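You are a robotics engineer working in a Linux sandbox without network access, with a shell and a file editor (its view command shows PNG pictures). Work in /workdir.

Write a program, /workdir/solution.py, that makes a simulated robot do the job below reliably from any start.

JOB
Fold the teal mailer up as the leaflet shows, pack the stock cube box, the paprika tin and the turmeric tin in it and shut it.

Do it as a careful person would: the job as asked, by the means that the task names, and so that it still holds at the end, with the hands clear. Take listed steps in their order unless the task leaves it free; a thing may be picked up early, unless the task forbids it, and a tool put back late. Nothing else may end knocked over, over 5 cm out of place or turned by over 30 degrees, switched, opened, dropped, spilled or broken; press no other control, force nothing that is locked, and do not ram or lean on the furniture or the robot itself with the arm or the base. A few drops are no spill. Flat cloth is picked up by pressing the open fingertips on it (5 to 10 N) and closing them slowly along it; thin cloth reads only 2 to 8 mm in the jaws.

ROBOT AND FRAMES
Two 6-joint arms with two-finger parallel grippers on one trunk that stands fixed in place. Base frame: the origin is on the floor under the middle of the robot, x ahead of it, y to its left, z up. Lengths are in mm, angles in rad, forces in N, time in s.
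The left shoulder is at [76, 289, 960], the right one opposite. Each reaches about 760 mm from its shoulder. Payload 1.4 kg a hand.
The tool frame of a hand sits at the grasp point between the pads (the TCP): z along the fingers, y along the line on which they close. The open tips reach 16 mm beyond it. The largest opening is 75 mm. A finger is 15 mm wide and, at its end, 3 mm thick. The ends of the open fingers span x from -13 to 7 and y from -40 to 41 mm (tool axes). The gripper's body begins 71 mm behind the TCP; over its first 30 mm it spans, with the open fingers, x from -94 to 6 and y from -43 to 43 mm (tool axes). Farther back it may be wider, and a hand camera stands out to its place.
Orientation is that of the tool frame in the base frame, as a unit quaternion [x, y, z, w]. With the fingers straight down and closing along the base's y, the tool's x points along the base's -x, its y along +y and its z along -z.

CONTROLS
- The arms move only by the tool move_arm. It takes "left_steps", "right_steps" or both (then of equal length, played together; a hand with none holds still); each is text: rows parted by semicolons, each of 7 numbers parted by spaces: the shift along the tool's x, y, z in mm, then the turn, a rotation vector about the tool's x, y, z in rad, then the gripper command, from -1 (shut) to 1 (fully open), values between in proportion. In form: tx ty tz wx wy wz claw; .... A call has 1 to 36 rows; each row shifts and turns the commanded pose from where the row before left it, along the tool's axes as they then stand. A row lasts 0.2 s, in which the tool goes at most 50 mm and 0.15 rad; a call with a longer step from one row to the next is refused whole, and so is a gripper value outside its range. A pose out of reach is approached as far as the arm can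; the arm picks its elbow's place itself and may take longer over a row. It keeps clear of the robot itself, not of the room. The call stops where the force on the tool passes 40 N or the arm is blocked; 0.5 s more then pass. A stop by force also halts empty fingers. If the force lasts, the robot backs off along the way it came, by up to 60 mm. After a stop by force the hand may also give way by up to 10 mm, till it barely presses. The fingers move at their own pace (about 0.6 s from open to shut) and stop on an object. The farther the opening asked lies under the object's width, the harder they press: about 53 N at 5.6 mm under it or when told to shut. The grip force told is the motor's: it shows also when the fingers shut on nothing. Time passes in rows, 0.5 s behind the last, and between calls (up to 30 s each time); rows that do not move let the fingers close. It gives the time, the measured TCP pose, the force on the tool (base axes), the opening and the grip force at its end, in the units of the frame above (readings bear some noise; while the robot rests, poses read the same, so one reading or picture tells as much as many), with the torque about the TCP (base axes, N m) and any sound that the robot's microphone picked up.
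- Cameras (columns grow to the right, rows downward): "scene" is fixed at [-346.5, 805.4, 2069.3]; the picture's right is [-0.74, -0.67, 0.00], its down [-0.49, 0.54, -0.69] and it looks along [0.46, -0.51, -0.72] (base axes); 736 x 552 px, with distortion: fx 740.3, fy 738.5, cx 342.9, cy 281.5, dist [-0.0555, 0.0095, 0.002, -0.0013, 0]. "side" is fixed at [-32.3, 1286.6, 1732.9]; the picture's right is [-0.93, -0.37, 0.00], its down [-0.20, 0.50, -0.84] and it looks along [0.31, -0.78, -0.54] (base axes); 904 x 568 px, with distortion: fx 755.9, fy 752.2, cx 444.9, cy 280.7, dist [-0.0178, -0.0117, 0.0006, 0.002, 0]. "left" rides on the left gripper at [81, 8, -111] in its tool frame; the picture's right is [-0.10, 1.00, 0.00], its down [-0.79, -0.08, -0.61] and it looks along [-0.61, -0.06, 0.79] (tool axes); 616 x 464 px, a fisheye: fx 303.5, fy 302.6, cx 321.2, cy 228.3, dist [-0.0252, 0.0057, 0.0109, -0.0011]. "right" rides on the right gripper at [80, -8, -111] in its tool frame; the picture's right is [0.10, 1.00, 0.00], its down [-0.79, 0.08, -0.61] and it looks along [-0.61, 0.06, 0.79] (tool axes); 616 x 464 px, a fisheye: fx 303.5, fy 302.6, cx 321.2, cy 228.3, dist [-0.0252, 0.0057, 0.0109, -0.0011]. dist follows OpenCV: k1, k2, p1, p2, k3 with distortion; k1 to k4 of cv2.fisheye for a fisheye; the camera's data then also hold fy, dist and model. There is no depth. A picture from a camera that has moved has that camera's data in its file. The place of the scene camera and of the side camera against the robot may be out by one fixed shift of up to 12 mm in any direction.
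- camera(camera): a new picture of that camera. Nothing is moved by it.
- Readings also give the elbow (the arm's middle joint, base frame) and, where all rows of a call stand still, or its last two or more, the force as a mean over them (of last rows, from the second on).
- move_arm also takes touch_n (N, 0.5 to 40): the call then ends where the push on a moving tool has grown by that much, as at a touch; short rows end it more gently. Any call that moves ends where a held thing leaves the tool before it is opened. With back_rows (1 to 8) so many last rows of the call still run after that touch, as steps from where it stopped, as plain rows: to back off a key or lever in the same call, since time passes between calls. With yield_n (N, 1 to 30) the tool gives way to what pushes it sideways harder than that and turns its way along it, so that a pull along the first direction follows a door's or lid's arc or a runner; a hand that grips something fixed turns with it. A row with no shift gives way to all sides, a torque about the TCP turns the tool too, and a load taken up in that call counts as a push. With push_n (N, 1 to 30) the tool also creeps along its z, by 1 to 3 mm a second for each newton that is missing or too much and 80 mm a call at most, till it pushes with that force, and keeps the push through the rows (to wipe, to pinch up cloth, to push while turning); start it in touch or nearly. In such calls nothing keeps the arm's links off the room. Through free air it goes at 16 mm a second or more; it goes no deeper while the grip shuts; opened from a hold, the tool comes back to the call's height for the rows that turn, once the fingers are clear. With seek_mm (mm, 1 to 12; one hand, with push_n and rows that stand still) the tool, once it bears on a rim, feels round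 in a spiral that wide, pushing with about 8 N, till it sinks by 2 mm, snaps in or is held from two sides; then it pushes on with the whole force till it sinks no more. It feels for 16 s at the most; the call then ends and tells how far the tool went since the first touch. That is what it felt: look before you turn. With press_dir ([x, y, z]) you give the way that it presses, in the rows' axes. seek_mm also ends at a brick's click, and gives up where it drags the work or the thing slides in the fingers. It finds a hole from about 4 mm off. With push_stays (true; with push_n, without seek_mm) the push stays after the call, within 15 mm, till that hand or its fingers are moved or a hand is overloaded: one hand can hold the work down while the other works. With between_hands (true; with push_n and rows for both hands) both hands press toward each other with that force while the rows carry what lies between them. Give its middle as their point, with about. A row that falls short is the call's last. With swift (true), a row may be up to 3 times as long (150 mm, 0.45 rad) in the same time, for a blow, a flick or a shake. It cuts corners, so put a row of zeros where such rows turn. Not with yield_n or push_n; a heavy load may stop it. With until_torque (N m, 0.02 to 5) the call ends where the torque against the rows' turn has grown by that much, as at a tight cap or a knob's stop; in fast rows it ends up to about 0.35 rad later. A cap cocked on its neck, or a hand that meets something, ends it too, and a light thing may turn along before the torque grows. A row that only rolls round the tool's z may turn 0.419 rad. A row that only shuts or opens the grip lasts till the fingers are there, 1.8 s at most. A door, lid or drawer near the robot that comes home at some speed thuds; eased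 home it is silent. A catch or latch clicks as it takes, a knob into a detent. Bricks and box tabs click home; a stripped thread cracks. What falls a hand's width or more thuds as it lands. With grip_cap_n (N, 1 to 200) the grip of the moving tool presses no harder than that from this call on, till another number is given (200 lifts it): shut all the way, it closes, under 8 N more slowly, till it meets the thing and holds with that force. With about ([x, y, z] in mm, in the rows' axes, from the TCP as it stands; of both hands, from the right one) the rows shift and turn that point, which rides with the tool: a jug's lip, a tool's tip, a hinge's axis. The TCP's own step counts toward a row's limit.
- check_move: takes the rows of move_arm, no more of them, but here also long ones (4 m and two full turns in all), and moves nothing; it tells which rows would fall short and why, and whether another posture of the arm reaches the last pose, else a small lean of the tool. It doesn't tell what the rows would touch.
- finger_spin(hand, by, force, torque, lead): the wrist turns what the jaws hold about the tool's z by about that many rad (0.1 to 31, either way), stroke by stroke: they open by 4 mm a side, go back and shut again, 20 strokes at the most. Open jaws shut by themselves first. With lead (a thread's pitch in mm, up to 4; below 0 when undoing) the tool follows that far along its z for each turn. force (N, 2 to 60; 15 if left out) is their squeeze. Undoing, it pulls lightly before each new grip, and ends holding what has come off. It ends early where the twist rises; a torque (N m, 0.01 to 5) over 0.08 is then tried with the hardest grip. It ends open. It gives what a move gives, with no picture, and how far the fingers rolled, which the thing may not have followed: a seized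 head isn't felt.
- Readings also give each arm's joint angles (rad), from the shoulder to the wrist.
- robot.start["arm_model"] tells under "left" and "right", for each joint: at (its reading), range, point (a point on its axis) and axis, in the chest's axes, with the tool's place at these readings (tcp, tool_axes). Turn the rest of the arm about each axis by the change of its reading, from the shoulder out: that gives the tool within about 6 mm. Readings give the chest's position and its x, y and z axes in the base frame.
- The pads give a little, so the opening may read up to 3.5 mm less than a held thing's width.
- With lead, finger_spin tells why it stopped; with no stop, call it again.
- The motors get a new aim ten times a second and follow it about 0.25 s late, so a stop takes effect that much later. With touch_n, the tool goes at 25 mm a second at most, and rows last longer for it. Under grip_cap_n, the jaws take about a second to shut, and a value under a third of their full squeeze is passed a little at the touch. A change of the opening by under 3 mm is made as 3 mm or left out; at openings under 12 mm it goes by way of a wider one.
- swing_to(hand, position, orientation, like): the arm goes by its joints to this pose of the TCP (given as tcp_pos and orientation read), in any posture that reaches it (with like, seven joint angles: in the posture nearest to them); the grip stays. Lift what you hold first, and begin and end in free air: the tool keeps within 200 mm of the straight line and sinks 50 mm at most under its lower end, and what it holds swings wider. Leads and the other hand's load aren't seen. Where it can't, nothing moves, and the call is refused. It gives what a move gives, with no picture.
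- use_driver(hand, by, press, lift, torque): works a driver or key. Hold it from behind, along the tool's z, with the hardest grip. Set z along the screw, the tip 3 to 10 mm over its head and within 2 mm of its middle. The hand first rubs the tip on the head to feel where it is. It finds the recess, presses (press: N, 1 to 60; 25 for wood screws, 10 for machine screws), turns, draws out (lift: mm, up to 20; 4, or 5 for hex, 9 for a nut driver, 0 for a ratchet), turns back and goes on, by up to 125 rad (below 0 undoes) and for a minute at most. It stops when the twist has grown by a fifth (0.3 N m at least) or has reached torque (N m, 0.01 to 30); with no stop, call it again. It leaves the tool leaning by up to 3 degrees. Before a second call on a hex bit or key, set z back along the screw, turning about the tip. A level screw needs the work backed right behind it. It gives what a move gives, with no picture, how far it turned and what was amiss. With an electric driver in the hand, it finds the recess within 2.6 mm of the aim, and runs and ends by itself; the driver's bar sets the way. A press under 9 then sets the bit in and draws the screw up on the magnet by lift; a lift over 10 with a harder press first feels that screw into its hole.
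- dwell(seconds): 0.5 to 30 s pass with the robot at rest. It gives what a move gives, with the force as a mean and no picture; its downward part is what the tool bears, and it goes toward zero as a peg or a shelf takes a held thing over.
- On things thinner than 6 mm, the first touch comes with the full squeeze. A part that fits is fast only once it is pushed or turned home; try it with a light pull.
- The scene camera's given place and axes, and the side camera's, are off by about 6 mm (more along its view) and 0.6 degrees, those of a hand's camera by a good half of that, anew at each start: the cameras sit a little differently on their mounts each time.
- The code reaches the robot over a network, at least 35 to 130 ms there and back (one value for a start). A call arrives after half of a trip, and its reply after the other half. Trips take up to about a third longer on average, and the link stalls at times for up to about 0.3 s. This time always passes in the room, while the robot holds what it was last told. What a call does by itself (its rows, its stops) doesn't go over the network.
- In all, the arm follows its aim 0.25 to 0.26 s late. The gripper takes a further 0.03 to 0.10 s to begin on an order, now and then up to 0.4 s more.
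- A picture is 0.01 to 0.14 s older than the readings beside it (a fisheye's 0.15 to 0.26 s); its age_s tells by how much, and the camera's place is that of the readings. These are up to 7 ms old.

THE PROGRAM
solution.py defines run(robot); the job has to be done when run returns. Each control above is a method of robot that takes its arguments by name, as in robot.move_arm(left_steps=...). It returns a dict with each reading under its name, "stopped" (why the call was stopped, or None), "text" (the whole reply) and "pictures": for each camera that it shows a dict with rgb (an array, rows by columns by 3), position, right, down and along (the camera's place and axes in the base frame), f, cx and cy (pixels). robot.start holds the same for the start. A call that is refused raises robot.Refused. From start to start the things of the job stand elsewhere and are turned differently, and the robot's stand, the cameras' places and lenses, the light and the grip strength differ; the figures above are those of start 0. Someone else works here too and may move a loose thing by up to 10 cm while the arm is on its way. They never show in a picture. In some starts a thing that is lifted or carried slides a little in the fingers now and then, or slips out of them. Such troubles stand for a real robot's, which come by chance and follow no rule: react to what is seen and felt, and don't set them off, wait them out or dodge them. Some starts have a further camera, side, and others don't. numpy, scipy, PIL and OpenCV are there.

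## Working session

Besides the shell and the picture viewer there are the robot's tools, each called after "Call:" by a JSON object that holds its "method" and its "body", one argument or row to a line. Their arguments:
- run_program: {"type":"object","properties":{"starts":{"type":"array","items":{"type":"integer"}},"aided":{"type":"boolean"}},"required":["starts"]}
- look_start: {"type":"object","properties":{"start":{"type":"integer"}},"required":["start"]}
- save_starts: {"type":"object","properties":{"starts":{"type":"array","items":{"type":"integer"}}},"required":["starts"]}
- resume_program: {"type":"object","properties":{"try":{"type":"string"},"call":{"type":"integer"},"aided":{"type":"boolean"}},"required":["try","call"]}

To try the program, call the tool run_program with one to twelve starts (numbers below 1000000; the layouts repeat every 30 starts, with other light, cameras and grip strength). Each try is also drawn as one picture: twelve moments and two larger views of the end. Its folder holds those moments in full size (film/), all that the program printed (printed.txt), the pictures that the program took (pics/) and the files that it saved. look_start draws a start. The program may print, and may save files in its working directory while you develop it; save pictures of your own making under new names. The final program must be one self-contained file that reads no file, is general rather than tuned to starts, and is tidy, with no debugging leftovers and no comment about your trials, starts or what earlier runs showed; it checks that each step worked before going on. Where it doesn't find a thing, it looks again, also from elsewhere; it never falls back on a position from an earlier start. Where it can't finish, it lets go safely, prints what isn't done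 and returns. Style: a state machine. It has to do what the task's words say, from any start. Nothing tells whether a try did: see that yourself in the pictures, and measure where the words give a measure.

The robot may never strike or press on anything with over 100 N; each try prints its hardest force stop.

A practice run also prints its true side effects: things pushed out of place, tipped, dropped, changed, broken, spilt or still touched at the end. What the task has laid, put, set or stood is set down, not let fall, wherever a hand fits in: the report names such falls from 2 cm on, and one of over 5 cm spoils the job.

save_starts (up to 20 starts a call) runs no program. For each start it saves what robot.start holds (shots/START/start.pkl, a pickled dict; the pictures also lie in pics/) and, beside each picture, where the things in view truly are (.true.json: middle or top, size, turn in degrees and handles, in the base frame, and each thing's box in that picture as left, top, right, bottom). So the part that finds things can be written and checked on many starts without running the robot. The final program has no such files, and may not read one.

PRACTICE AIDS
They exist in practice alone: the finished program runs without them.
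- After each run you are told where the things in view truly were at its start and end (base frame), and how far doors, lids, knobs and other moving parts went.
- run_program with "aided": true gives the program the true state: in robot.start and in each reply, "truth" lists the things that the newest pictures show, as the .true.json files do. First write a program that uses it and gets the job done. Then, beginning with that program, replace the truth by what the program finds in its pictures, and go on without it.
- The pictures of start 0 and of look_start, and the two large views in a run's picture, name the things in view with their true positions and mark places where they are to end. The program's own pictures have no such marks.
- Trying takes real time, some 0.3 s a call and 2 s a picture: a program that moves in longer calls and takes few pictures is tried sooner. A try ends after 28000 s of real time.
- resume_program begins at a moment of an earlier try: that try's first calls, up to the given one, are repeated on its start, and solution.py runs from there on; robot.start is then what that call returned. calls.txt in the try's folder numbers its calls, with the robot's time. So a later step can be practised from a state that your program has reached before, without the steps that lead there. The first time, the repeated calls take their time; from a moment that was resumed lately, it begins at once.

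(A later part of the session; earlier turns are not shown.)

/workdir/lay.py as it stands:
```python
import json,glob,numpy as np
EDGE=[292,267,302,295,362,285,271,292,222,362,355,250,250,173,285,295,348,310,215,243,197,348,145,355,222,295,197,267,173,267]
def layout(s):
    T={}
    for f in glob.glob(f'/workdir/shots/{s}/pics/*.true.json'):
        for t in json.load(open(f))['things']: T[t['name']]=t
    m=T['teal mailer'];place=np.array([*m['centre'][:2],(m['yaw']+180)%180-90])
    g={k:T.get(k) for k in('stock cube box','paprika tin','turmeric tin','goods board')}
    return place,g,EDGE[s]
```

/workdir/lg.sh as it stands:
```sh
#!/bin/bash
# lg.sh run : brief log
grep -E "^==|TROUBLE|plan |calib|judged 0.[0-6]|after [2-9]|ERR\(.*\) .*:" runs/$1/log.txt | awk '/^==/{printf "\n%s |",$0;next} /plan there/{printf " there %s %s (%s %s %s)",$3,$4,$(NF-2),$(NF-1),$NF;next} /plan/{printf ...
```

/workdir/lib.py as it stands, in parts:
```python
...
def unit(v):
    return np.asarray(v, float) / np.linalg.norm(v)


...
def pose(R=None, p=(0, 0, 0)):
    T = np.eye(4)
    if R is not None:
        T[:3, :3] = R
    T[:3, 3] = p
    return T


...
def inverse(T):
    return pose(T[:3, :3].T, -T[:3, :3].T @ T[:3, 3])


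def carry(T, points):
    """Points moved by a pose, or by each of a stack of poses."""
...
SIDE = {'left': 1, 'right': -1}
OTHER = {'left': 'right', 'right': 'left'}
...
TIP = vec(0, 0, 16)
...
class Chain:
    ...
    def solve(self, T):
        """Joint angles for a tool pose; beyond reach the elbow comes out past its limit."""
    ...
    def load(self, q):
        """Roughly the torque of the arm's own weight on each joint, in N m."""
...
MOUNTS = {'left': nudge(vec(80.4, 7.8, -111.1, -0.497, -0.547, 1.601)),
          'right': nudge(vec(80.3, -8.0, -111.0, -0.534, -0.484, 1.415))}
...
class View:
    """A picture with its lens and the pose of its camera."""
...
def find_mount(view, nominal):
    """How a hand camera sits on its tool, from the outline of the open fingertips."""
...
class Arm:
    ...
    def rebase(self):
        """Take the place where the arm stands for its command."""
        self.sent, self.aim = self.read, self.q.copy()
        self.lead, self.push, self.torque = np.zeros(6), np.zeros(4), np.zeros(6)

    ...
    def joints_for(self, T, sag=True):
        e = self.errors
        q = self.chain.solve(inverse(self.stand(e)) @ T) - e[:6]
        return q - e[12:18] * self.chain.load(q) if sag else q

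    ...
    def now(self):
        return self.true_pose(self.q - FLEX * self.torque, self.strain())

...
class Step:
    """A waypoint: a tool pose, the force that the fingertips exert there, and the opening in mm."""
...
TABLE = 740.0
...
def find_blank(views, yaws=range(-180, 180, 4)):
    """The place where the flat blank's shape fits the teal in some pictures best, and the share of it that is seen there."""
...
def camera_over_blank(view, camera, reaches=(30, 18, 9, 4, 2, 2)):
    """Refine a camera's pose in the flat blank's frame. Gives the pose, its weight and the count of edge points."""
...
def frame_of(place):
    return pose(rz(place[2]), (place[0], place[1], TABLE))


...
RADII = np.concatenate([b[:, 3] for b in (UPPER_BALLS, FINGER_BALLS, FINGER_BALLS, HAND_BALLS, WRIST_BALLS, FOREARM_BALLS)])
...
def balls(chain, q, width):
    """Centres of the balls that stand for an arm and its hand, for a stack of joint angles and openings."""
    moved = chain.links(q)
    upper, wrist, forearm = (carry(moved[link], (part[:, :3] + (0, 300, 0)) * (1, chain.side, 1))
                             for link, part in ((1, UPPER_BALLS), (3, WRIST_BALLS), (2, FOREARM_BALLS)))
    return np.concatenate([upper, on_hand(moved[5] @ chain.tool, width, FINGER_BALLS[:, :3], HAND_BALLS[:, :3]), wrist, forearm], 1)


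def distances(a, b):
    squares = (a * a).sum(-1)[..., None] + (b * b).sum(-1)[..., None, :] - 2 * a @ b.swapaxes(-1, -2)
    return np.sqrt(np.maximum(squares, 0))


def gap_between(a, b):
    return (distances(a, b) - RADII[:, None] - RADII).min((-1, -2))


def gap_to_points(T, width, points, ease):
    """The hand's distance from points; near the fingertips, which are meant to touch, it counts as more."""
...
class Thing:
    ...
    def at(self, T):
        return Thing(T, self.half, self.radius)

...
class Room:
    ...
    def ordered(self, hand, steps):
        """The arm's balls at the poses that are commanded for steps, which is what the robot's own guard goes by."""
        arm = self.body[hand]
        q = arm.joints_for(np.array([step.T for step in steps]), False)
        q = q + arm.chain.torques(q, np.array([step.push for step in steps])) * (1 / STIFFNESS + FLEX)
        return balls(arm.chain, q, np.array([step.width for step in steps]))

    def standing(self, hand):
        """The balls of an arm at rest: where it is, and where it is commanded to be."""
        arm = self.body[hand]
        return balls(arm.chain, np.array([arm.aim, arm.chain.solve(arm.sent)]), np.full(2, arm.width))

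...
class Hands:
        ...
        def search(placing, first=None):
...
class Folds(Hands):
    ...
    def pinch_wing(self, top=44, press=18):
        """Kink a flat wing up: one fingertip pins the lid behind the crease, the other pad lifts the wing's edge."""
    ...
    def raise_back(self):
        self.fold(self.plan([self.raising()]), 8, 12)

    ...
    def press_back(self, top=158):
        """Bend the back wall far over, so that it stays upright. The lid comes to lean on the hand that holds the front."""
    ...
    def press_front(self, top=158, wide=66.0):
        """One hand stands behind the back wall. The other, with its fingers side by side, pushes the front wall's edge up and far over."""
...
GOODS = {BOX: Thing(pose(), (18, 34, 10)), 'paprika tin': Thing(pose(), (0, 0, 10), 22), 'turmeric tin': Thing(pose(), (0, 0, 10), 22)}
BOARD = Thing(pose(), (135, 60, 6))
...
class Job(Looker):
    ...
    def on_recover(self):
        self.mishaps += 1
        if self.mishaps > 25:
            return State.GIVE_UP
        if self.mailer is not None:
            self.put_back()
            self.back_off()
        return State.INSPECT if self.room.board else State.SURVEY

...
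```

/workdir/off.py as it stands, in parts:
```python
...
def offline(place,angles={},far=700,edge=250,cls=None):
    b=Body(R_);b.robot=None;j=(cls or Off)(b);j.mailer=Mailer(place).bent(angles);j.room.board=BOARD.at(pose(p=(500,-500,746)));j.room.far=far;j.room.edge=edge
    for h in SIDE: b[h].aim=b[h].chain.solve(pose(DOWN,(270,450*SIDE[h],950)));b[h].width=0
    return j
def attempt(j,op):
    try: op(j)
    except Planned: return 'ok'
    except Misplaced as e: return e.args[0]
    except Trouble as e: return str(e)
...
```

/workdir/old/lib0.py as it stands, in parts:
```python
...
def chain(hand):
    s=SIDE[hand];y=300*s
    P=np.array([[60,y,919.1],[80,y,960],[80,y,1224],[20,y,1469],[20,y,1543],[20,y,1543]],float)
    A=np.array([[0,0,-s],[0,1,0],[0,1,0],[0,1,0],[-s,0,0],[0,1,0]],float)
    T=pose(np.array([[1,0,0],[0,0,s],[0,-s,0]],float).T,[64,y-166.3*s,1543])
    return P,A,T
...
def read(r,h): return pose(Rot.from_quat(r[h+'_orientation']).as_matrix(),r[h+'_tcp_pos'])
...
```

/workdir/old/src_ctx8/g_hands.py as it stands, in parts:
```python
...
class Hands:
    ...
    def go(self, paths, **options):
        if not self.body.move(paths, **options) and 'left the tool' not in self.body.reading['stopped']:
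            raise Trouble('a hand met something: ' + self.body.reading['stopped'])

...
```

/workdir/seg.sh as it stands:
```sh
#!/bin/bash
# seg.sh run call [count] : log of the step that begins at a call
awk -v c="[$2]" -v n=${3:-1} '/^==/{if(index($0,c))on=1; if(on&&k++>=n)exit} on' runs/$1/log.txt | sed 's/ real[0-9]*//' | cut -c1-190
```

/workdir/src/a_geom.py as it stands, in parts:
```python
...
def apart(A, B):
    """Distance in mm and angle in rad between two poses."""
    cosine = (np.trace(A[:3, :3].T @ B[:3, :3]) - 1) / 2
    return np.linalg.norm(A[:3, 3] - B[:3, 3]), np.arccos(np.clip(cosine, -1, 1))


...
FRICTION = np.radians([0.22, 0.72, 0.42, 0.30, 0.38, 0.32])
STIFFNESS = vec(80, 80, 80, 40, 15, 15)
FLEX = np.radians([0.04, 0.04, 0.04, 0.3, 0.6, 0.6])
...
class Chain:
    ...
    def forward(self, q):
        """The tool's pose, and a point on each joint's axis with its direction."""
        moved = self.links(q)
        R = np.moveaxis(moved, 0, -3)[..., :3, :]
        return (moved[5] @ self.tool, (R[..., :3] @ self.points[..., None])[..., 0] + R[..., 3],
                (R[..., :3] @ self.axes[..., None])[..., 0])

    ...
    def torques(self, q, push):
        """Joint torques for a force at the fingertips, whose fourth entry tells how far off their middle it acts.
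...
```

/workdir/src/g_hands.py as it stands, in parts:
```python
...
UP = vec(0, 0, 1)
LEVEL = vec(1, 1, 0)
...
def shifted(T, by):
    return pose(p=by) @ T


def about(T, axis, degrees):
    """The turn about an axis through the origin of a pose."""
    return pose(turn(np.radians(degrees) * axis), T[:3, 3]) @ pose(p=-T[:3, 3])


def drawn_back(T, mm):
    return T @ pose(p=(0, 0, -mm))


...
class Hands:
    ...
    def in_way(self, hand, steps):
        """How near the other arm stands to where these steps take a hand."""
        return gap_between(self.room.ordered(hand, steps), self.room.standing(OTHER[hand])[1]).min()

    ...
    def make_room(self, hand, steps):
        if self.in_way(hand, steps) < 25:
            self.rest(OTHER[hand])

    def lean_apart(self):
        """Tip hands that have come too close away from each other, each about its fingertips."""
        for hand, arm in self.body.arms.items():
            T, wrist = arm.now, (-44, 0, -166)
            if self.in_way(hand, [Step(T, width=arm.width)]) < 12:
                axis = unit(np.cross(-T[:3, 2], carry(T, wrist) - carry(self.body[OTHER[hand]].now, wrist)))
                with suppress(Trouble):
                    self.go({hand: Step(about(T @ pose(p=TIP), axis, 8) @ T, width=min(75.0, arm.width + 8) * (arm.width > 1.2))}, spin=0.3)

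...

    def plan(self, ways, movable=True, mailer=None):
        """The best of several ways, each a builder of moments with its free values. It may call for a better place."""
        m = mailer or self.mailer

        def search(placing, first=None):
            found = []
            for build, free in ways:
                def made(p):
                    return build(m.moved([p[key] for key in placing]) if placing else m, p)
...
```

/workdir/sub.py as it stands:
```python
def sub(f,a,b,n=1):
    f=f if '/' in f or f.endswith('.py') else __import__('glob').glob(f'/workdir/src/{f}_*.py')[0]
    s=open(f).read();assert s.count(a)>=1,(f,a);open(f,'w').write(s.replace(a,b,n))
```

View /workdir/runs/098_start75/film.png

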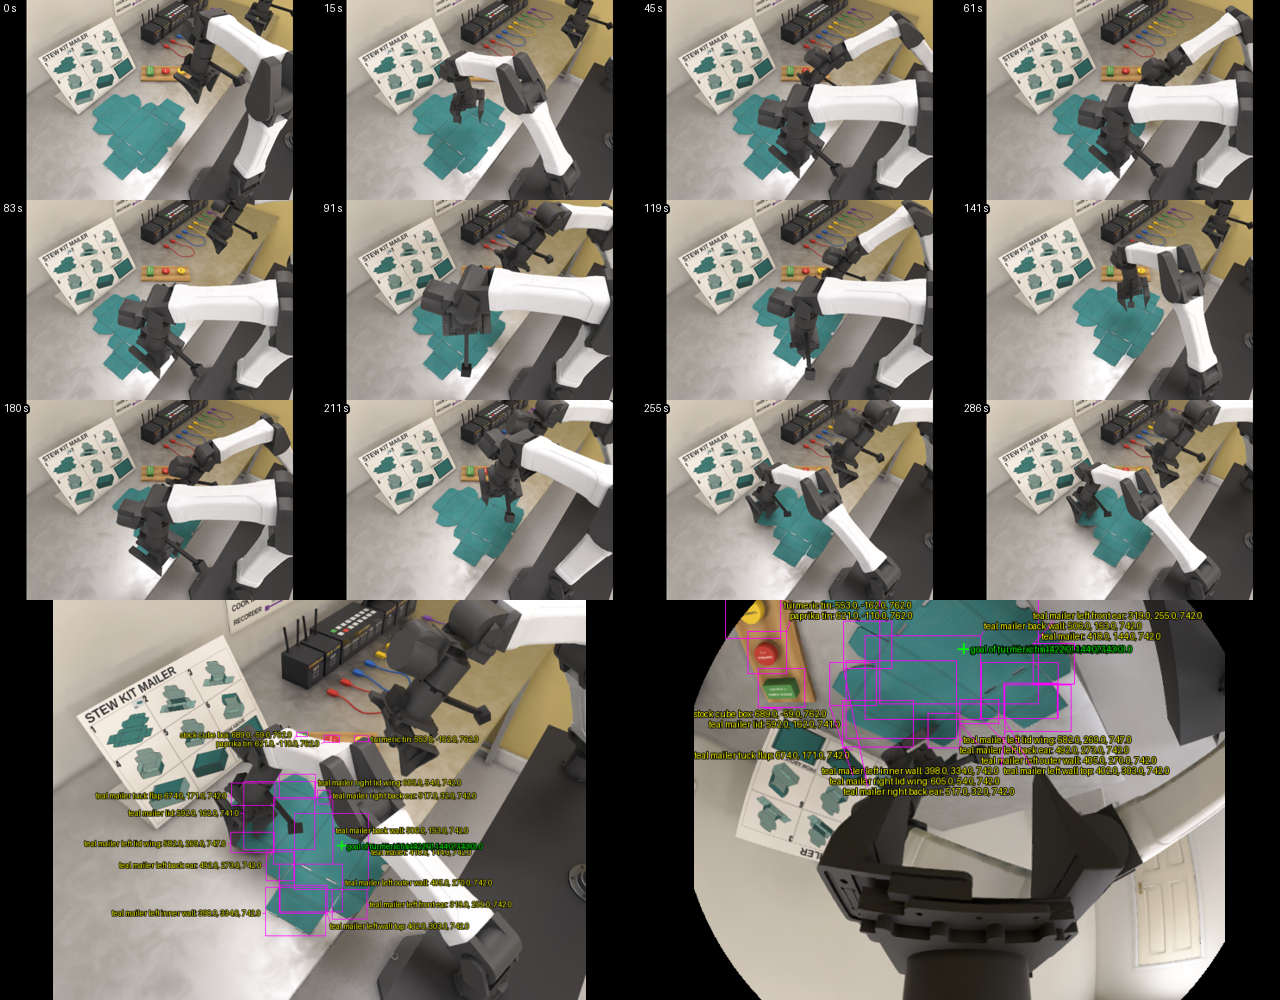

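```bash
cd /workdir; cat > /tmp/t2.py <<'E'
exec(open('/workdir/off.py').read())
import json
def from_ck(path):
    d=pickle.load(open('/workdir/runs/'+path,'rb'));j=offline(d['place'],d['angles'],d['room'][1],d['room'][0])
    for h in SIDE: j.body[h].__dict__.update(d['arms'][h])
    j.goods.update({k:GOODS[k].at(T) for k,T in d['goods'].items()});j.room.board=BOARD.at(d['board']);return j
if __name__=='__main__':
  j=from_ck('098_start75/ck_0126.pkl');attempt(j,lambda j:j.pinch_wing())
  steps=[s['left'] for _,s in j.moments];o=j.room.ordered('left',steps);r=j.room.standing('right')[1]
  print(gap_between(o,r))
  Q={}
  for h in SIDE:
    f=sorted(glob.glob(f'runs/098_start75/pics/*_{h}.json'))[-1] if (glob:=__import__('glob')) else 0
    c=json.load(open(f));T=pose(np.array([c[k] for k in('right','down','along')]).T,c['position'])@inverse(MOUNTS[h]);ch=j.body[h].chain
    Q[h]=balls(ch,ch.solve(T)[None],np.array([75.]))[0];print(f,T[:3,3])
  g=distances(Q['left'],Q['right'])-RADII[:,None]-RADII;i=np.unravel_index(g.argmin(),g.shape);print(g.min(),i,Q['left'][i[0]],Q['right'][i[1]],len(RADII))
E
python /tmp/t2.py
```

```text
   plan 0.2 m6.5 108 43 30 186 32 5 11 90 -44 -20
   plan 0.1 m11.6 24
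[69.9 67.7 68.5 49.1 34.5 30.2 32.4 36.5]
runs/098_start75/pics/151_left.json [592.5 269.2 800.4]
runs/098_start75/pics/152_right.json [ 360.    63.8 1005. ]
72.35543960386275 (np.int64(41), np.int64(10)) [ 349.1  261.8 1130.1] [ 361.2  152.  1090.6] 42
```

```bash
cd /workdir; python - <<'E'
from sub import sub
sub('f','''def gap_between(a, b):
    return (distances(a, b) - RADII[:, None] - RADII).min((-1, -2))''','''def gap_between(a, b):
    """The distance of two arms. The robot's guard keeps well away from the elbows."""
    radii = np.r_[RADII[:-1], 105]
    return (distances(a, b) - radii[:, None] - radii).min((-1, -2))''')
sub('g',"if self.in_way(hand, steps) < 25:\n            self.rest","if self.in_way(hand, steps) < 60:\n            self.rest")
s=open('src/g_hands.py').read()
a=s.index('    def lean_apart');b=s.index('    def plan(self')
s=s[:a]+'''    def clearance(self, hand):
        """How far a hand is from the mailer and the table, up to 25 mm."""
        arm = self.body[hand]
        return gap_to_points(arm.now, arm.width, np.vstack([self.mailer.cloud, arm.now[:3, 3] * LEVEL + TABLE * UP]), 0.0)

    def attempt(self, hand, paths, **options):
        """Take a hand along the first of some paths that the robot lets it go."""
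        for path in paths:
            with suppress(Trouble):
                return self.go({hand: path}, **options)

    def part(self):
        """Take the arms away from each other: a free hand steps aside, one at the card tips about its fingertips."""
        for hand in sorted(SIDE, key=self.clearance, reverse=True):
            arm, s, wrist = self.body[hand], SIDE[hand], (-44, 0, -166)
            if self.clearance(hand) > 22:
                self.attempt(hand, [shifted(arm.now, by) for by in ((0, 38 * s, 10), (0, 20 * s, 35), (-30, 25 * s, 0), (30, 25 * s, 0))], speed=240)
            else:
                axis = unit(np.cross(-arm.now[:3, 2], carry(arm.now, wrist) - carry(self.body[OTHER[hand]].now, wrist)))
                tipped = about(arm.now @ pose(p=TIP), axis, 7) @ arm.now
                self.attempt(hand, [Step(tipped, width=min(75.0, arm.width + 8) * (arm.width > 1.2))], spin=0.7)

    def back_off(self, crowded):
        """Let go of whatever card the fingers hold, and draw both hands back along their fingers."""
        order = sorted(SIDE, key=lambda hand: self.body[hand].width < 1.2)
        for arm in self.body.arms.values():
            arm.rebase()
        if crowded or gap_between(*(self.room.standing(hand)[0] for hand in SIDE)) < 12:
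            self.part()
        for hand in order:
            T, width = self.body[hand].now, min(75.0, self.body[hand].width + 20) * (self.body[hand].width > 1.2)
            if self.clearance(hand) < 22:
                self.attempt(hand, [[Step(T, width=width)] * 3 + [Step(shifted(drawn_back(T, out), up * UP))]
                                    for out, up in ((70, 15), (45, 5), (0, 45), (20, 0))], speed=60)

'''+s[b:]
open('src/g_hands.py','w').write(s)
sub('m',"self.back_off()","self.back_off('other arm' in str(self.trouble))")
E
cut -c1-220 runs/098_start77/log.txt | head -5; ls runs/098_start77/pics | head -40 | grep png | tr '\n' ' '; ./seg.sh 098_start64 $(grep -m1 'raise the back' runs/098_start64/log.txt | sed 's/.*\[\(.*\)\].*/\1/') 4;  ./lg.sh 098_start64
```

```text
  TROUBLE the left camera sees too little of the mailer M(449,5,4)
  TROUBLE the left camera sees too little of the mailer
  TROUBLE the left camera sees too little of the mailer
  TROUBLE the left camera sees too little of the mailer
  TROUBLE the left camera sees too little of the mailer
000_left.png 000_right.png 000_scene.png 000_side.png 002_scene.png 003_side.png 006_left.png 008_left.png 011_left.png 013_left.png 016_left.png 018_left.png 020_left.png 023_left.png 026_left.png 028_left.png 031_scene.png 032_side.png 035_left.png 037_left.png == raise the back wall [143] t233
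  plan 0.4 m6.2 114 40 30 186 32 5 13 94 -46 -18
  confirmed 0.81 [-0.2 -0.7 -0.2] wL=17
  TROUBLE stopped in row 9 (right hand): the arm was blocked (hand on something outside); the commanded pose is now the measured one M(459,223,10)
  judged 0.69 after 1 M(458,222,10)
  SEEN (457.8,224.0,10.3) F=-1 eLF=-1 eLB=-1 eRB=-1 oR=-1 tL=1 tR=1 iR=1 wL=19 ERR(2,-0,-0) 
== raise the back wall [158] t259
  plan 0.4 m6.3 113 40 30 186 32 5 13 95 -46 -18
  confirmed 0.80 [-1.5 0.2 -0.1]
  TROUBLE stopped in row 3 (right hand): the arm was blocked (hand on something outside); the commanded pose is now the measured one M(459,222,10)
  judged 0.69 after 1 M(458,221,742,10)
  SEEN (456.9,222.5,10.4) F=-1 lid=1 eLF=-1 eLB=-1 eRB=-1 oL=-1 oR=-1 tL=1 tR=1 iR=1 wL=19 ERR(1,-1,-0) 
== raise the back wall [174] t287
  plan 0.5 m6.3 113 41 30 186 32 5 9 97 -45 -17
  confirmed 0.80 [-1.1 1 -0.1]
  TROUBLE stopped in row 9 (right hand): the arm was blocked (hand on something outside); the commanded pose is now the measured one M(459,221,742,10)
  judged 0.70 after 1 M(458,220,742,10)
  SEEN (456.5,222.1,10.5) F=-1 lid=1 eLF=-1 eRF=-1 eLB=-1 eRB=-1 oL=-1 oR=-2 tL=1 tR=2 iR=1 wL=18 wR=-1 ERR(1,-0,-0) 
== raise the back wall [189] t313
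  plan 0.4 m6.3 113 41 30 186 32 5 9 97 -45 -17
  confirmed 0.79 [-1.1 -0.4 0 ]
  TROUBLE stopped in row 9 (right hand): the arm was blocked (hand on something outside); the commanded pose is now the measured one M(458,220,10)
  judged 0.70 after 1 M(457,219,742,10)
  SEEN (456.7,221.6,10.6) F=-1 eLF=-1 eLB=-1 eRB=-1 oL=-1 oR=-2 tL=2 tR=2 iR=1 wL=19 wR=-1 ERR(2,-0,-0) 
   calibrated [499.2 276.4 -4 ] [2 2 2 2 1 2 2 3 2 1 4 3 4 2 2 2 1 2 1] M(502,274,-5)
lift left wing [57] t88 | 852316.3 m-220.2 there 1.3 m6.2 (417 199 10) 6.9 m0.0   calibrated [456.1 223.5 10.1] [4 1 4 4 3 1 2 3 2 3 4 1 2 5 2 3 2 2 2 2]   judged 0.68 after 1
lift left wing [126] t206 | 0.4 m6.0 0.2 m8.9   judged 0.68 after 1
raise back wall [143] t233 | 0.4 m6.2   TROUBLE stopped in row 9 (right hand): the arm was blocked (hand on something outside); the commanded pose is now the measured one M(459,223,10)   judged 0.69 after 1 M(458,222,10)
raise back wall [158] t259 | 0.4 m6.3   TROUBLE stopped in row 3 (right hand): the arm was blocked (hand on something outside); the commanded pose is now the measured one M(459,222,10)   judged 0.69 after 1 M(458,221,742,10)
raise back wall [174] t287 | 0.5 m6.3   TROUBLE stopped in row 9 (right hand): the arm was blocked (hand on something outside); the commanded pose is now the measured one M(459,221,742,10)
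raise back wall [189] t313 | 0.4 m6.3   TROUBLE stopped in row 9 (right hand): the arm was blocked (hand on something outside); the commanded pose is now the measured one M(458,220,10)
raise back wall [204] t339 |
```

```bash
cd /workdir; cat mont.py | head -20; python - <<'E'
import cv2,glob,numpy as np
fs=sorted(glob.glob('runs/098_start77/pics/*.png'))[4:16]
print([f.split('/')[-1] for f in fs])
ims=[cv2.resize(cv2.imread(f),(340,256)) for f in fs]
cv2.imwrite('/tmp/v.png',np.vstack([np.hstack(ims[k:k+4]) for k in (0,4,8)]))
E
```

```text
import sys
from PIL import Image
# usage: mont.py out cols scale files...
out,cols,sc=sys.argv[1],int(sys.argv[2]),float(sys.argv[3])
ims=[Image.open(f).convert('RGB') for f in sys.argv[4:]]
ims=[i.resize((int(i.width*sc),int(i.height*sc)),Image.LANCZOS) for i in ims]
w=max(i.width for i in ims);h=max(i.height for i in ims)
W=Image.new('RGB',(w*min(cols,len(ims)),h*((len(ims)+cols-1)//cols)))
for k,i in enumerate(ims): W.paste(i,(k%cols*w,k//cols*h))
W.save(out)
['002_scene.png', '003_side.png', '006_left.png', '008_left.png', '011_left.png', '013_left.png', '016_left.png', '018_left.png', '020_left.png', '023_left.png', '026_left.png', '028_left.png']
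```

View /tmp/v.png

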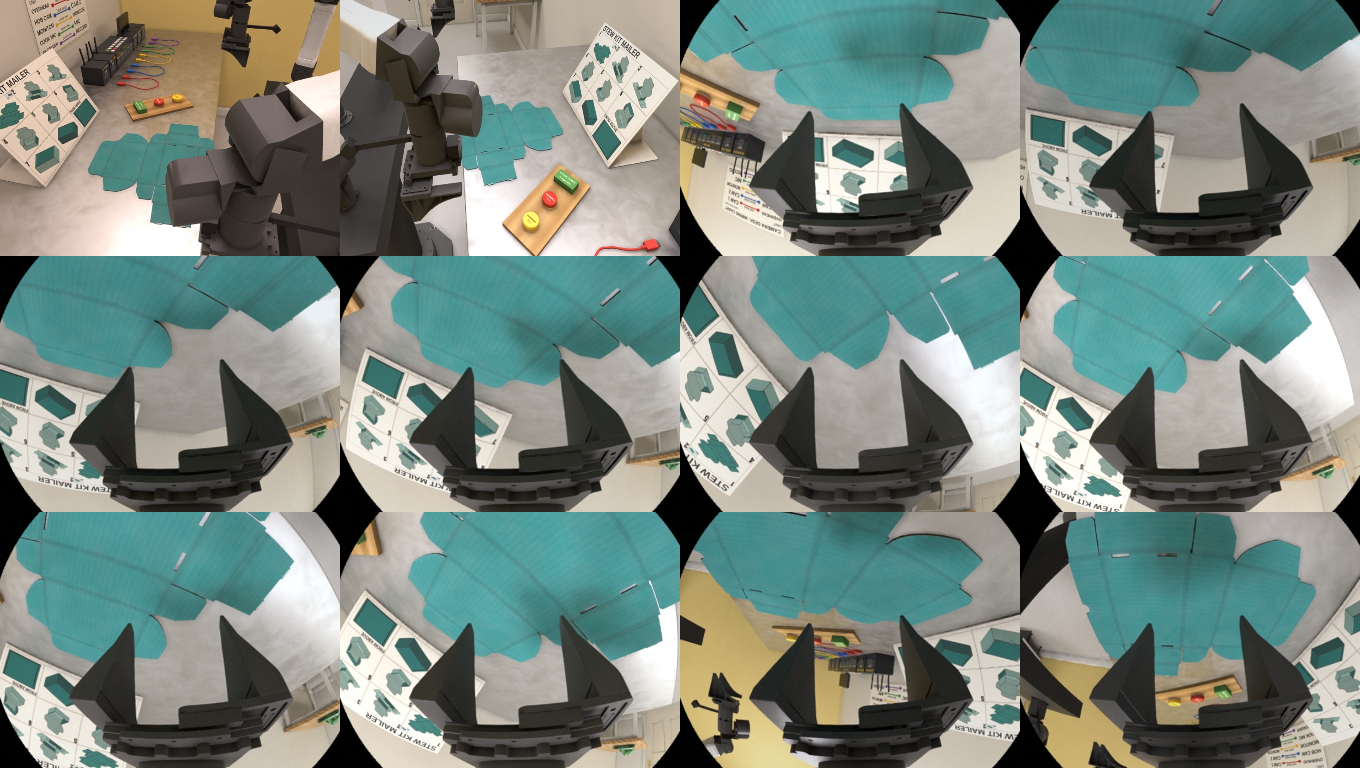

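```bash
cd /workdir; cat src/[a-y]_*.py > lib.py; cat > /tmp/t3.py <<'E'
exec(open('/workdir/vis.py').read())
import json
def pic(f):
    c=json.load(open(f[:-3]+'json'));c['rgb']=cv2.imread(f)[...,::-1].copy();return View(c)
fs=sorted(glob.glob('runs/098_start77/pics/*.png'))[4:16]
V=[pic(f) for f in fs];place,share=find_blank(V[:2]);print(place,share)
for v in V[2:]:
    seen,sh=find_blank([v],place[2]+np.arange(-9,10,3));cam,w,c=camera_over_blank(v,inverse(frame_of(seen))@v.pose)
    print(seen,round(sh,2),c,find_mount(v,MOUNTS['left']))
E
python /tmp/t3.py; grep -n "" runs/098_start64/calls.txt | sed -n '143,152p'
```

```text
[ 580.   32. -136.] 0.94822806
[ 620.   16. -130.] 0.72 41 [ 1.6 -2.1  8.4 -0.   0.   0. ]
[ 644.   12. -130.] 0.61 41 [ 1.6 -2.2  8.4 -0.   0.   0. ]
[ 600.   48. -130.] 0.56 0 [ 1.7 -2.1  8.5 -0.  -0.   0. ]
[ 592.   48. -130.] 0.62 20 [ 1.7 -2.2  8.4 -0.  -0.   0. ]
[ 580.   60. -127.] 0.5 19 [ 1.6 -2.2  8.5 -0.   0.   0. ]
[ 580.   52. -130.] 0.67 0 [ 1.7 -2.2  8.4 -0.  -0.   0. ]
[ 584.   48. -130.] 0.67 0 [ 1.8 -2.1  8.4 -0.  -0.   0. ]
[ 576.   68. -127.] 0.67 0 [ 1.7 -2.1  8.4  0.  -0.   0. ]
[ 528.   -4. -127.] 0.8 35 [ 1.7 -2.2  8.4 -0.  -0.   0. ]
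[ 568.   44. -130.] 0.74 26 [ 1.7 -2.1  8.4 -0.  -0.   0. ]
143:143 233.7 s camera
144:144 239.0 s move_arm
145:145 243.2 s move_arm
146:146 243.2 s camera
147:147 243.3 s camera
148:148 243.4 s camera
149:149 243.5 s camera
150:150 246.4 s move_arm
151:151 249.0 s move_arm
152:152 251.5 s move_arm
```

```bash
cd /workdir; cat > /tmp/t4.py <<'E'
exec(open('/workdir/vis.py').read())
import json
def pic(f):
    c=json.load(open(f[:-3]+'json'));c['rgb']=cv2.imread(f)[...,::-1].copy();return View(c)
for r in sorted(glob.glob('runs/098*')+glob.glob('runs/088*')):
    fs=glob.glob(r+'/pics/00[23]_s*.png');V=[pic(f) for f in sorted(fs)]
    print(r,len(V),*find_blank(V),*find_blank(V[:1]),re.search(r'M\(.*?\)',open(r+'/log.txt').read())[0])
E
python /tmp/t4.py
```

```text
runs/088_start32 2 [444. 196.  12.] 1.2436085 [444. 184.  12.] 0.87670606 M(439,197,10)
runs/088_start34 2 [504. 268.  -4.] 1.2985213 [504. 268.  -4.] 1.3006718 M(502,274,-5)
runs/088_start37 2 [428.  36.  24.] 1.2447062 [436.  28.  24.] 1.2554325 M(440,37,22)
runs/088_start39 2 [472. 164.   4.] 1.2580603 [468. 160.   8.] 1.1803794 M(472,160,6)
runs/088_start43 2 [348. 232. -24.] 1.3128083 [340. 228. -24.] 1.304117 M(337,221,-25)
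runs/088_start44 2 [480. 164. -40.] 0.9205511 [472. 156. -40.] 0.44484845 M(479,175,-40)
runs/088_start46 2 [492. 264.   0.] 1.2740247 [628. 240. 140.] 0.60689795 M(491,245,2)
runs/088_start50 2 [408. 188.  48.] 1.0115553 [408. 184.  48.] 0.6075609 M(403,194,47)
runs/088_start52 2 [356.  96. -32.] 0.77052474 [336.  96. -36.] 0.63249195 M(338,110,-40)
runs/088_start56 2 [324. -36.  -8.] 1.2775023 [ 256.  448. -128.] 0.08038725 M(318,-35,-6)
runs/098_start63 2 [460. 124. -24.] 0.7133291 [460.  84. -24.] 0.8947601 M(451,131,-23)
runs/098_start64 2 [508. 272.  -4.] 1.2076988 [512. 268.  -4.] 1.2361588 M(502,274,-5)
runs/098_start65 2 [456.  76. -36.] 1.1335068 [460.  72. -36.] 1.2572902 M(444,105,-37)
runs/098_start66 2 [424.  52.   8.] 0.86052483 [412.  84.   8.] 0.67800397 M(412,79,9)
runs/098_start68 2 [380. 192.  -8.] 1.2723451 [384. 196.  -8.] 0.80598193 M(376,186,-9)
runs/098_start70 2 [460. 100.  -8.] 1.206186 [ 604.   96. -140.] 0.6898755 M(447,110,-11)
runs/098_start72 2 [432. 128. -28.] 0.8089594 [436. 112. -32.] 0.5594577 M(429,129,-30)
runs/098_start75 2 [456. 264.   0.] 1.1763316 [484. 256.   0.] 0.26130104 M(459,252,0)
runs/098_start76 2 [492. 232.   0.] 1.1329075 [488. 228.   4.] 1.2206466 M(491,245,2)
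runs/098_start77 2 [ 580.   32. -136.] 0.94822806 [444. -12.   4.] 0.7659424 M(449,5,4)
runs/098_start78 2 [372. 212. -16.] 1.3214431 [380. 216. -16.] 0.9771069 M(374,206,-15)
runs/098_start79 2 [392. 196.  16.] 1.3119277 [396. 204.  16.] 0.35944712 M(397,197,17)
```

View /workdir/runs/098_start64/film.png

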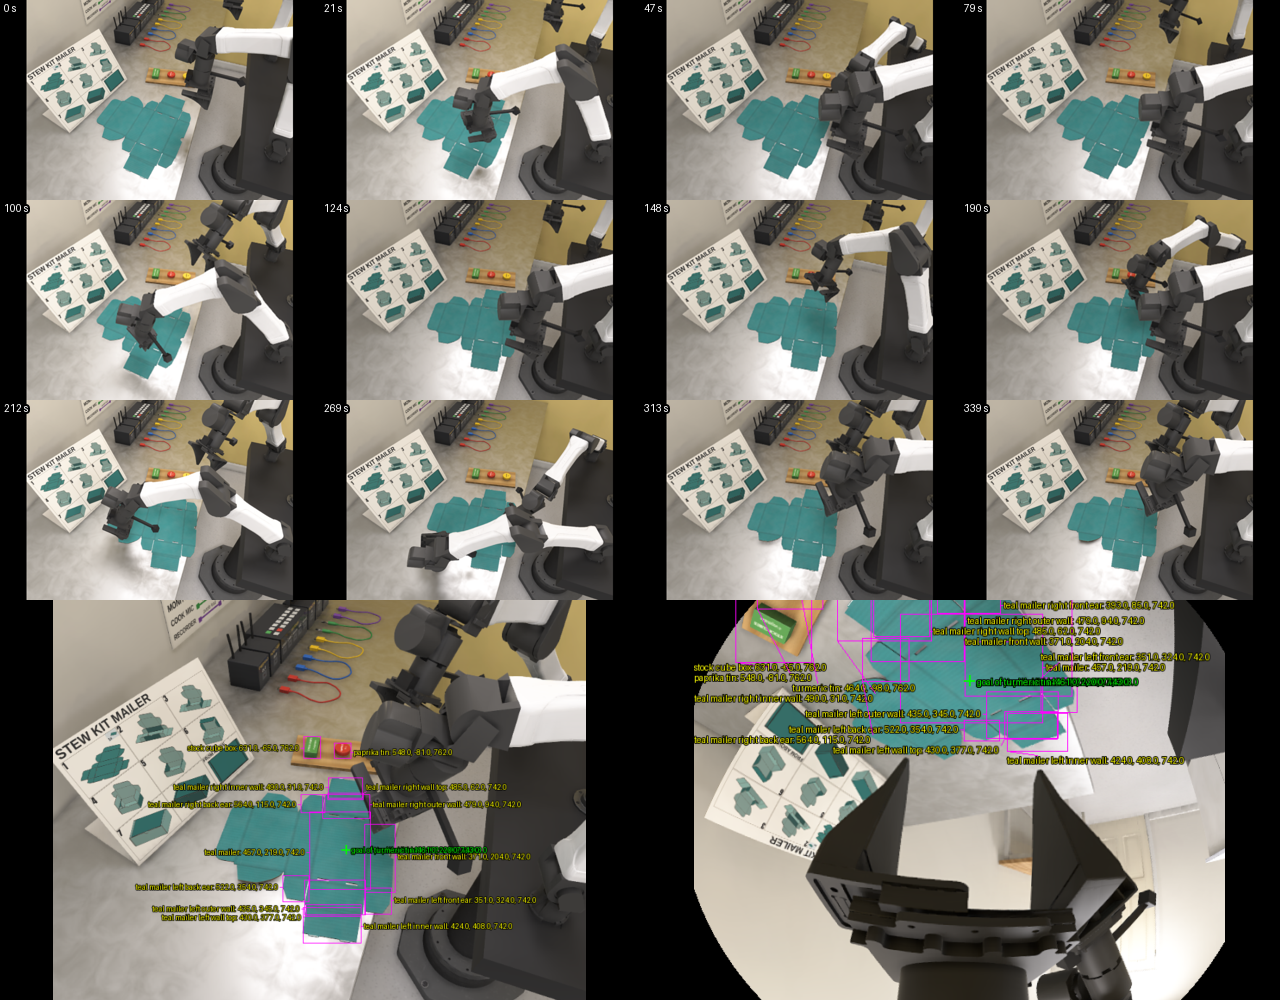

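```bash
cd /workdir; grep -n "STIFFNESS\|^FRICTION\|^FLEX" src/a_geom.py; grep -h "blocked" runs/09*/log.txt runs/08*/log.txt | cut -c1-120 | sort | uniq -c | sort -rn | head -20; cat > /tmp/t5.py <<'E'
exec(open('/tmp/t2.py').read().split("if __name__")[0])
for ck,op in (('098_start64/ck_0143.pkl',lambda j:j.raise_back()),('098_start63/ck_0100.pkl',lambda j:j.raise_back()),('098_start68/ck_%s.pkl'%re.findall(r'raise the back wall \[(\d+)',open('runs/098_start68/log.txt').read())[-1].zfill(4),lambda j:j.raise_back()),('098_start63/ck_0139.pkl',lambda j:j.press_back()),('098_start63/ck_0191.pkl',lambda j:j.press_front())):
    j=from_ck(ck);j.may_move=False;attempt(j,op);print(j.mailer.place)
    for h in SIDE:
        out=[]
        for m,st in j.moments:
            s=st[h];a=j.body[h];q=a.joints_for(s.T);tq=a.chain.torques(q,s.push);d=tq*(1/STIFFNESS+FLEX)+FRICTION*np.sign(tq)
            out.append((apart(a.chain.forward(q)[0],a.chain.forward(q+d)[0])[0],np.degrees(np.abs(d).max())))
        print(h,np.max(out,0))
E
python /tmp/t5.py
```

```text
109:FRICTION = np.radians([0.22, 0.72, 0.42, 0.30, 0.38, 0.32])
110:STIFFNESS = vec(80, 80, 80, 40, 15, 15)
111:FLEX = np.radians([0.04, 0.04, 0.04, 0.3, 0.6, 0.6])
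181:        give = np.linalg.norm((levers * (torque * (1 / STIFFNESS + FLEX))[..., None]).sum(-2), axis=-1, keepdims=True)
      5   TROUBLE stopped in row 9 (right hand): the arm was blocked (hand on something outside); the commanded pose is now the 
      4   TROUBLE stopped in row 2 (right hand): the arm was blocked (hand on something outside); the commanded pose is now the 
      3   TROUBLE stopped in row 5 (right hand): the arm was blocked (hand on something outside); the commanded pose is now the 
      3   TROUBLE stopped in row 3 (right hand): the arm was blocked (hand on something outside); the commanded pose is now the 
      2   TROUBLE stopped in row 12 (left hand): the arm was blocked (hand on something outside); the commanded pose is now the 
      1 176 stopped in row 9 (right hand): the arm was blocked; the commanded pose is now the measured one [131.7, 0.31] q [ 1.1
      1   TROUBLE stopped in row 9 (right hand): the arm was blocked; the commanded pose is now the measured one M(424,225,742,9
      1   TROUBLE stopped in row 5 (right hand): the arm was blocked; the commanded pose is now the measured one M(429,230,742,1
      1   TROUBLE stopped in row 2 (right hand): the arm was blocked; the commanded pose is now the measured one M(400,189,743,3
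      1   TROUBLE stopped in row 2 (right hand): the arm was blocked; the commanded pose is now the measured one
   plan 0.4 m6.2 114 40 30 186 32 5 13 94 -46 -18
[457.4 225.3  10.3]
left [23.8  2.1]
right [109.3   6. ]
   plan 0.5 m6.1 115 43 30 185 32 5 4 91 -42 -20
[430.3  95.1  -7. ]
left [24.  2.]
right [101.1   6.2]
   plan 0.4 m6.5 112 43 30 186 32 5 2 93 -43 -22
[370.9 192.9  -7.6]
left [19.2  2. ]
right [106.1   6.6]
   plan 0.9 m6.6 67 -18 -3 44 16 146 -90 28 93 -42 -7
[430.9  95.7  -7.3]
left [75.4  8.5]
right [89.4  7.6]
   plan 2.8 m6.6 -10 -14 -27 13 30 17 -50
[428.3  91.6  -8.8]
left [45.8  4.6]
right [98.3  9.2]
```

```bash
cd /workdir; sed -n 104,186p src/a_geom.py; grep -B3 -h "blocked" runs/09[0-7]*/log.txt runs/098_start{68,7}*/log.txt runs/08[5-9]*/log.txt | cut -c1-130 | grep -v "^--" | head -60
```

```text
OTHER = {'left': 'right', 'right': 'left'}
DOWN = np.diag([-1.0, 1.0, -1.0])
TIP = vec(0, 0, 16)
LIMITS = np.array([[-2.583, 3.019], [-1.536, 2.059], [0.42, 3.054],
                   [-1.536, 1.536], [0.035, 3.107], [-2.059, 2.059]])
FRICTION = np.radians([0.22, 0.72, 0.42, 0.30, 0.38, 0.32])
STIFFNESS = vec(80, 80, 80, 40, 15, 15)
FLEX = np.radians([0.04, 0.04, 0.04, 0.3, 0.6, 0.6])
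MOST_GIVE = 100.0


class Chain:
    """One arm as built: joint axes with all joints at zero, and both ways of solving it. Poses and joints may come in stacks."""

    def __init__(self, side):
        y = 300.0 * side
        self.side = side
        self.shoulder = vec(60, y, 960)
        self.points = np.array([[60, y, 919], [80, y, 960], [80, y, 1224],
                                [20, y, 1469], [20, y, 1543], [20, y, 1543]])
        self.axes = np.array([[0, 0, -side], [0, 1, 0], [0, 1, 0],
                              [0, 1, 0], [-side, 0, 0], [0, 1, 0]], float)
        self.tool = pose(np.array([[1, 0, 0], [0, 0, -side], [0, side, 0]]),
                         [64, y - 166.3 * side, 1543])
        self.twists = np.zeros((6, 4, 4))
        self.twists[:, :3, :3] = np.cross(np.eye(3), self.axes[:, None])
        self.twists[:, :3, 3] = np.cross(self.points, self.axes)

    def links(self, q):
        """How each link has moved from where it is with all joints at zero."""
        q = np.asarray(q).T[..., None, None]
        twists = self.twists if q.ndim == 3 else self.twists[:, None]
        return np.array(list(accumulate(np.eye(4) + np.sin(q) * twists + (1 - np.cos(q)) * (twists @ twists), np.matmul)))

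    def forward(self, q):
        """The tool's pose, and a point on each joint's axis with its direction."""
        moved = self.links(q)
        R = np.moveaxis(moved, 0, -3)[..., :3, :]
        return (moved[5] @ self.tool, (R[..., :3] @ self.points[..., None])[..., 0] + R[..., 3],
                (R[..., :3] @ self.axes[..., None])[..., 0])

    def solve(self, T):
        """Joint angles for a tool pose; beyond reach the elbow comes out past its limit."""
        (x, y, z, _), upper, lower = T[..., :3, :].T, 264.0, 252.24
        wrist = (T[..., :3, 3] - self.shoulder).T - 44 * x - 166.3 * z
        heading = np.arctan2(wrist[1], wrist[0])
        c, s = np.cos(heading), np.sin(heading)
        lean = np.arccos(np.clip(-self.side * (z[1] * c - z[0] * s), -1, 1))
        pitch = np.arctan2(z[0] * c + z[1] * s, z[2]) % (2 * np.pi)
        r, h = np.hypot(wrist[0], wrist[1]) - 20 - 74 * np.sin(pitch), wrist[2] - 74 * np.cos(pitch)
        cosine = (r * r + h * h - upper ** 2 - lower ** 2) / (2 * upper * lower)
        bend = np.arccos(np.clip(cosine, -1, 1)) + np.minimum(0, 1 - cosine)
        lift = np.arctan2(r, h) - np.arctan2(lower * np.sin(bend), upper + lower * np.cos(bend))
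        elbow = bend + np.arctan2(60, 245)
        level = np.array([c * np.cos(pitch), s * np.cos(pitch), -np.sin(pitch)])
        roll = -self.side * np.arctan2(-(y * level).sum(0), (x * level).sum(0))
        return np.array([-self.side * heading, lift, elbow, pitch - lift - elbow, lean, roll]).T

    def load(self, q):
        """Roughly the torque of the arm's own weight on each joint, in N m."""
        T, points, axes = self.forward(q)
        masses = ((1, (points[1] + points[2]) / 2, 1.2), (2, (points[2] + points[3]) / 2, 0.9),
                  (3, points[4], 0.8), (5, carry(T, (-34, 0, -96)), 0.75))
        torque = np.zeros(6)
        for last, at, kg in masses:
            arm = at - points[:last + 1]
            a = axes[:last + 1]
            torque[:last + 1] += 0.00981 * kg * (a[:, 1] * arm[:, 0] - a[:, 0] * arm[:, 1])
        return torque

    def torques(self, q, push):
        """Joint torques for a force at the fingertips, whose fourth entry tells how far off their middle it acts.
        They are held down to what the soft joints give without the arm counting as blocked."""
        T, points, axes = self.forward(q)
        tip = carry(T, TIP) + T[..., :3, 1] * push[..., 3:]
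        levers = np.cross(axes, tip[..., None, :] - points)
        torque = (levers * push[..., None, :3]).sum(-1) / 1000
        give = np.linalg.norm((levers * (torque * (1 / STIFFNESS + FLEX))[..., None]).sum(-2), axis=-1, keepdims=True)
        return torque * MOST_GIVE / np.maximum(give, MOST_GIVE)


def leeway(q):
    """How far the nearest joint is from its limit, in rad."""
170 None [6.21, 0.01] q [ 0.988  0.826  0.517  1.347  1.604 -0.017] err [ 0.004  0.005 -0.034  0.02   0.007  0.009] [-1.  -2.3 -2.
171 None [6.99, 0.02] q [ 1.23   1.162  1.073  0.117  2.115 -0.864] err [ 0.004  0.012 -0.001  0.004  0.007 -0.001] [-0.8 -1.2  1.
  confirmed 0.79 [0.673 2.761 -0.076] wL=18
176 stopped in row 9 (right hand): the arm was blocked; the commanded pose is now the measured one [131.7, 0.31] q [ 1.187  1.456 
  TROUBLE stopped in row 9 (right hand): the arm was blocked; the commanded pose is now the measured one M(424,225,742,9)
== lift the left wing [70] t105 real170
  plan 3.9 m6.6 43
  shut w54.3 M(479,175,742,-40)
  TROUBLE stopped in row 12 (left hand): the arm was blocked (hand on something outside); the commanded pose is now the measured o
== lift the left wing [85] t132 real206
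  plan 3.1 m6.5 42
  shut w53.6
  TROUBLE stopped in row 12 (left hand): the arm was blocked (hand on something outside); the commanded pose is now the measured o
  SEEN (391.3,201.0,48.3) wL=17
== raise the back wall [73] t117 real201
  plan 1.3 m5.5 53 70 -16 -2 46 16 2 26 103 -51 -14
  TROUBLE stopped in row 5 (right hand): the arm was blocked (hand on something outside); the commanded pose is now the measured o
  SEEN (390.8,199.6,48.5) wL=18 M(400,196,742,48)
== raise the back wall [90] t152 real249
  plan 1.5 m5.0 53 70 -16 -2 46 16 2 23 101 -51 -18
  TROUBLE stopped in row 9 (right hand): the arm was blocked (hand on something outside); the commanded pose is now the measured o
  plan 1.5 m5.1 53 70 -16 -2 46 16 2 24 102 -51 -18
  enter h6.4 table 0.3 off[2 -3 5] F-4
  enter h3.7 table 0.3 off[-1 0 2] F2
  TROUBLE stopped in row 3 (right hand): the arm was blocked (hand on something outside); the commanded pose is now the measured o
== raise the back wall [203] t383 real657
  plan 7.3 m1.4 53 71 -24 -4 46 14 1 25 102 -50 -15
  confirmed 0.80 [1 0.7 -0.3] wL=17
  TROUBLE stopped in row 5 (right hand): the arm was blocked (hand on something outside); the commanded pose is now the measured o
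  enter h0.1 table -1.1 off[3 1 -3] F-2 M(429,204,6)
  enter h-0.1 table -1.1 off[0 0 -3] F-2 wL=18
  enter h1.3 table -1.1 off[0 0 -2] F-2 wL=19
  TROUBLE stopped in row 2 (right hand): the arm was blocked (hand on something outside); the commanded pose is now the measured o
  enter h0.7 table -2.0 off[-1 1 -3] F-3 M(428,201,4)
  enter h0.9 table -2.0 off[-3 0 -3] F-3
  enter h1.2 table -2.0 off[-4 0 -3] F-3
  TROUBLE stopped in row 2 (right hand): the arm was blocked (hand on something outside); the commanded pose is now the measured o
== raise the back wall [323] t640 real1094
  plan 3.5 m1.6 53 71 -21 -3 46 14 2 26 103 -50 -11
  confirmed 0.80 [0.5 1.9 -0.3] wL=23
  TROUBLE stopped in row 5 (right hand): the arm was blocked (hand on something outside); the commanded pose is now the measured o
== raise the back wall [169] t333 real598
  plan 5.1 m1.4 52 71 -23 -3 46 14 3 27 96 -48 -20
  confirmed 0.79 [0.4 2.9 -0.1] wL=18
  TROUBLE stopped in row 2 (right hand): the arm was blocked; the commanded pose is now the measured one
  enter h1.2 table 1.2 off[1 0 0] F-5 M(424,225,9)
  enter h3.3 table 1.2 off[1 -1 3] F-2
  enter h1.8 table 1.2 off[0 2 1] F-3 wL=22
  TROUBLE stopped in row 2 (right hand): the arm was blocked (hand on something outside); the commanded pose is now the measured o
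== raise the back wall [272] t534 real954
  plan 1.2 m2.3 52 70 -18 -1 46 14 2 27 98 -49 -17
  confirmed 0.78 [0.6 3.3 -0.1] wL=23
  TROUBLE stopped in row 9 (right hand): the arm was blocked (hand on something outside); the commanded pose is now the measured o
== raise the back wall [286] t561 real992
  plan 1.4 m2.0 52 70 -19 -1 46 14 3 27 98 -49 -17
  confirmed 0.79 [-0.7 3.2 0 ]
  TROUBLE stopped in row 5 (right hand): the arm was blocked; the commanded pose is now the measured one M(429,230,742,14)
  enter h1.2 table -2.9 off[-1 -1 -4] F-4 M(398,191,43)
  enter h1.9 table -2.9 off[0 0 -3] F-2 wL=11
  enter h0.6 table -2.9 off[0 4 -4] F0 M(399,191,43) wL=16
```

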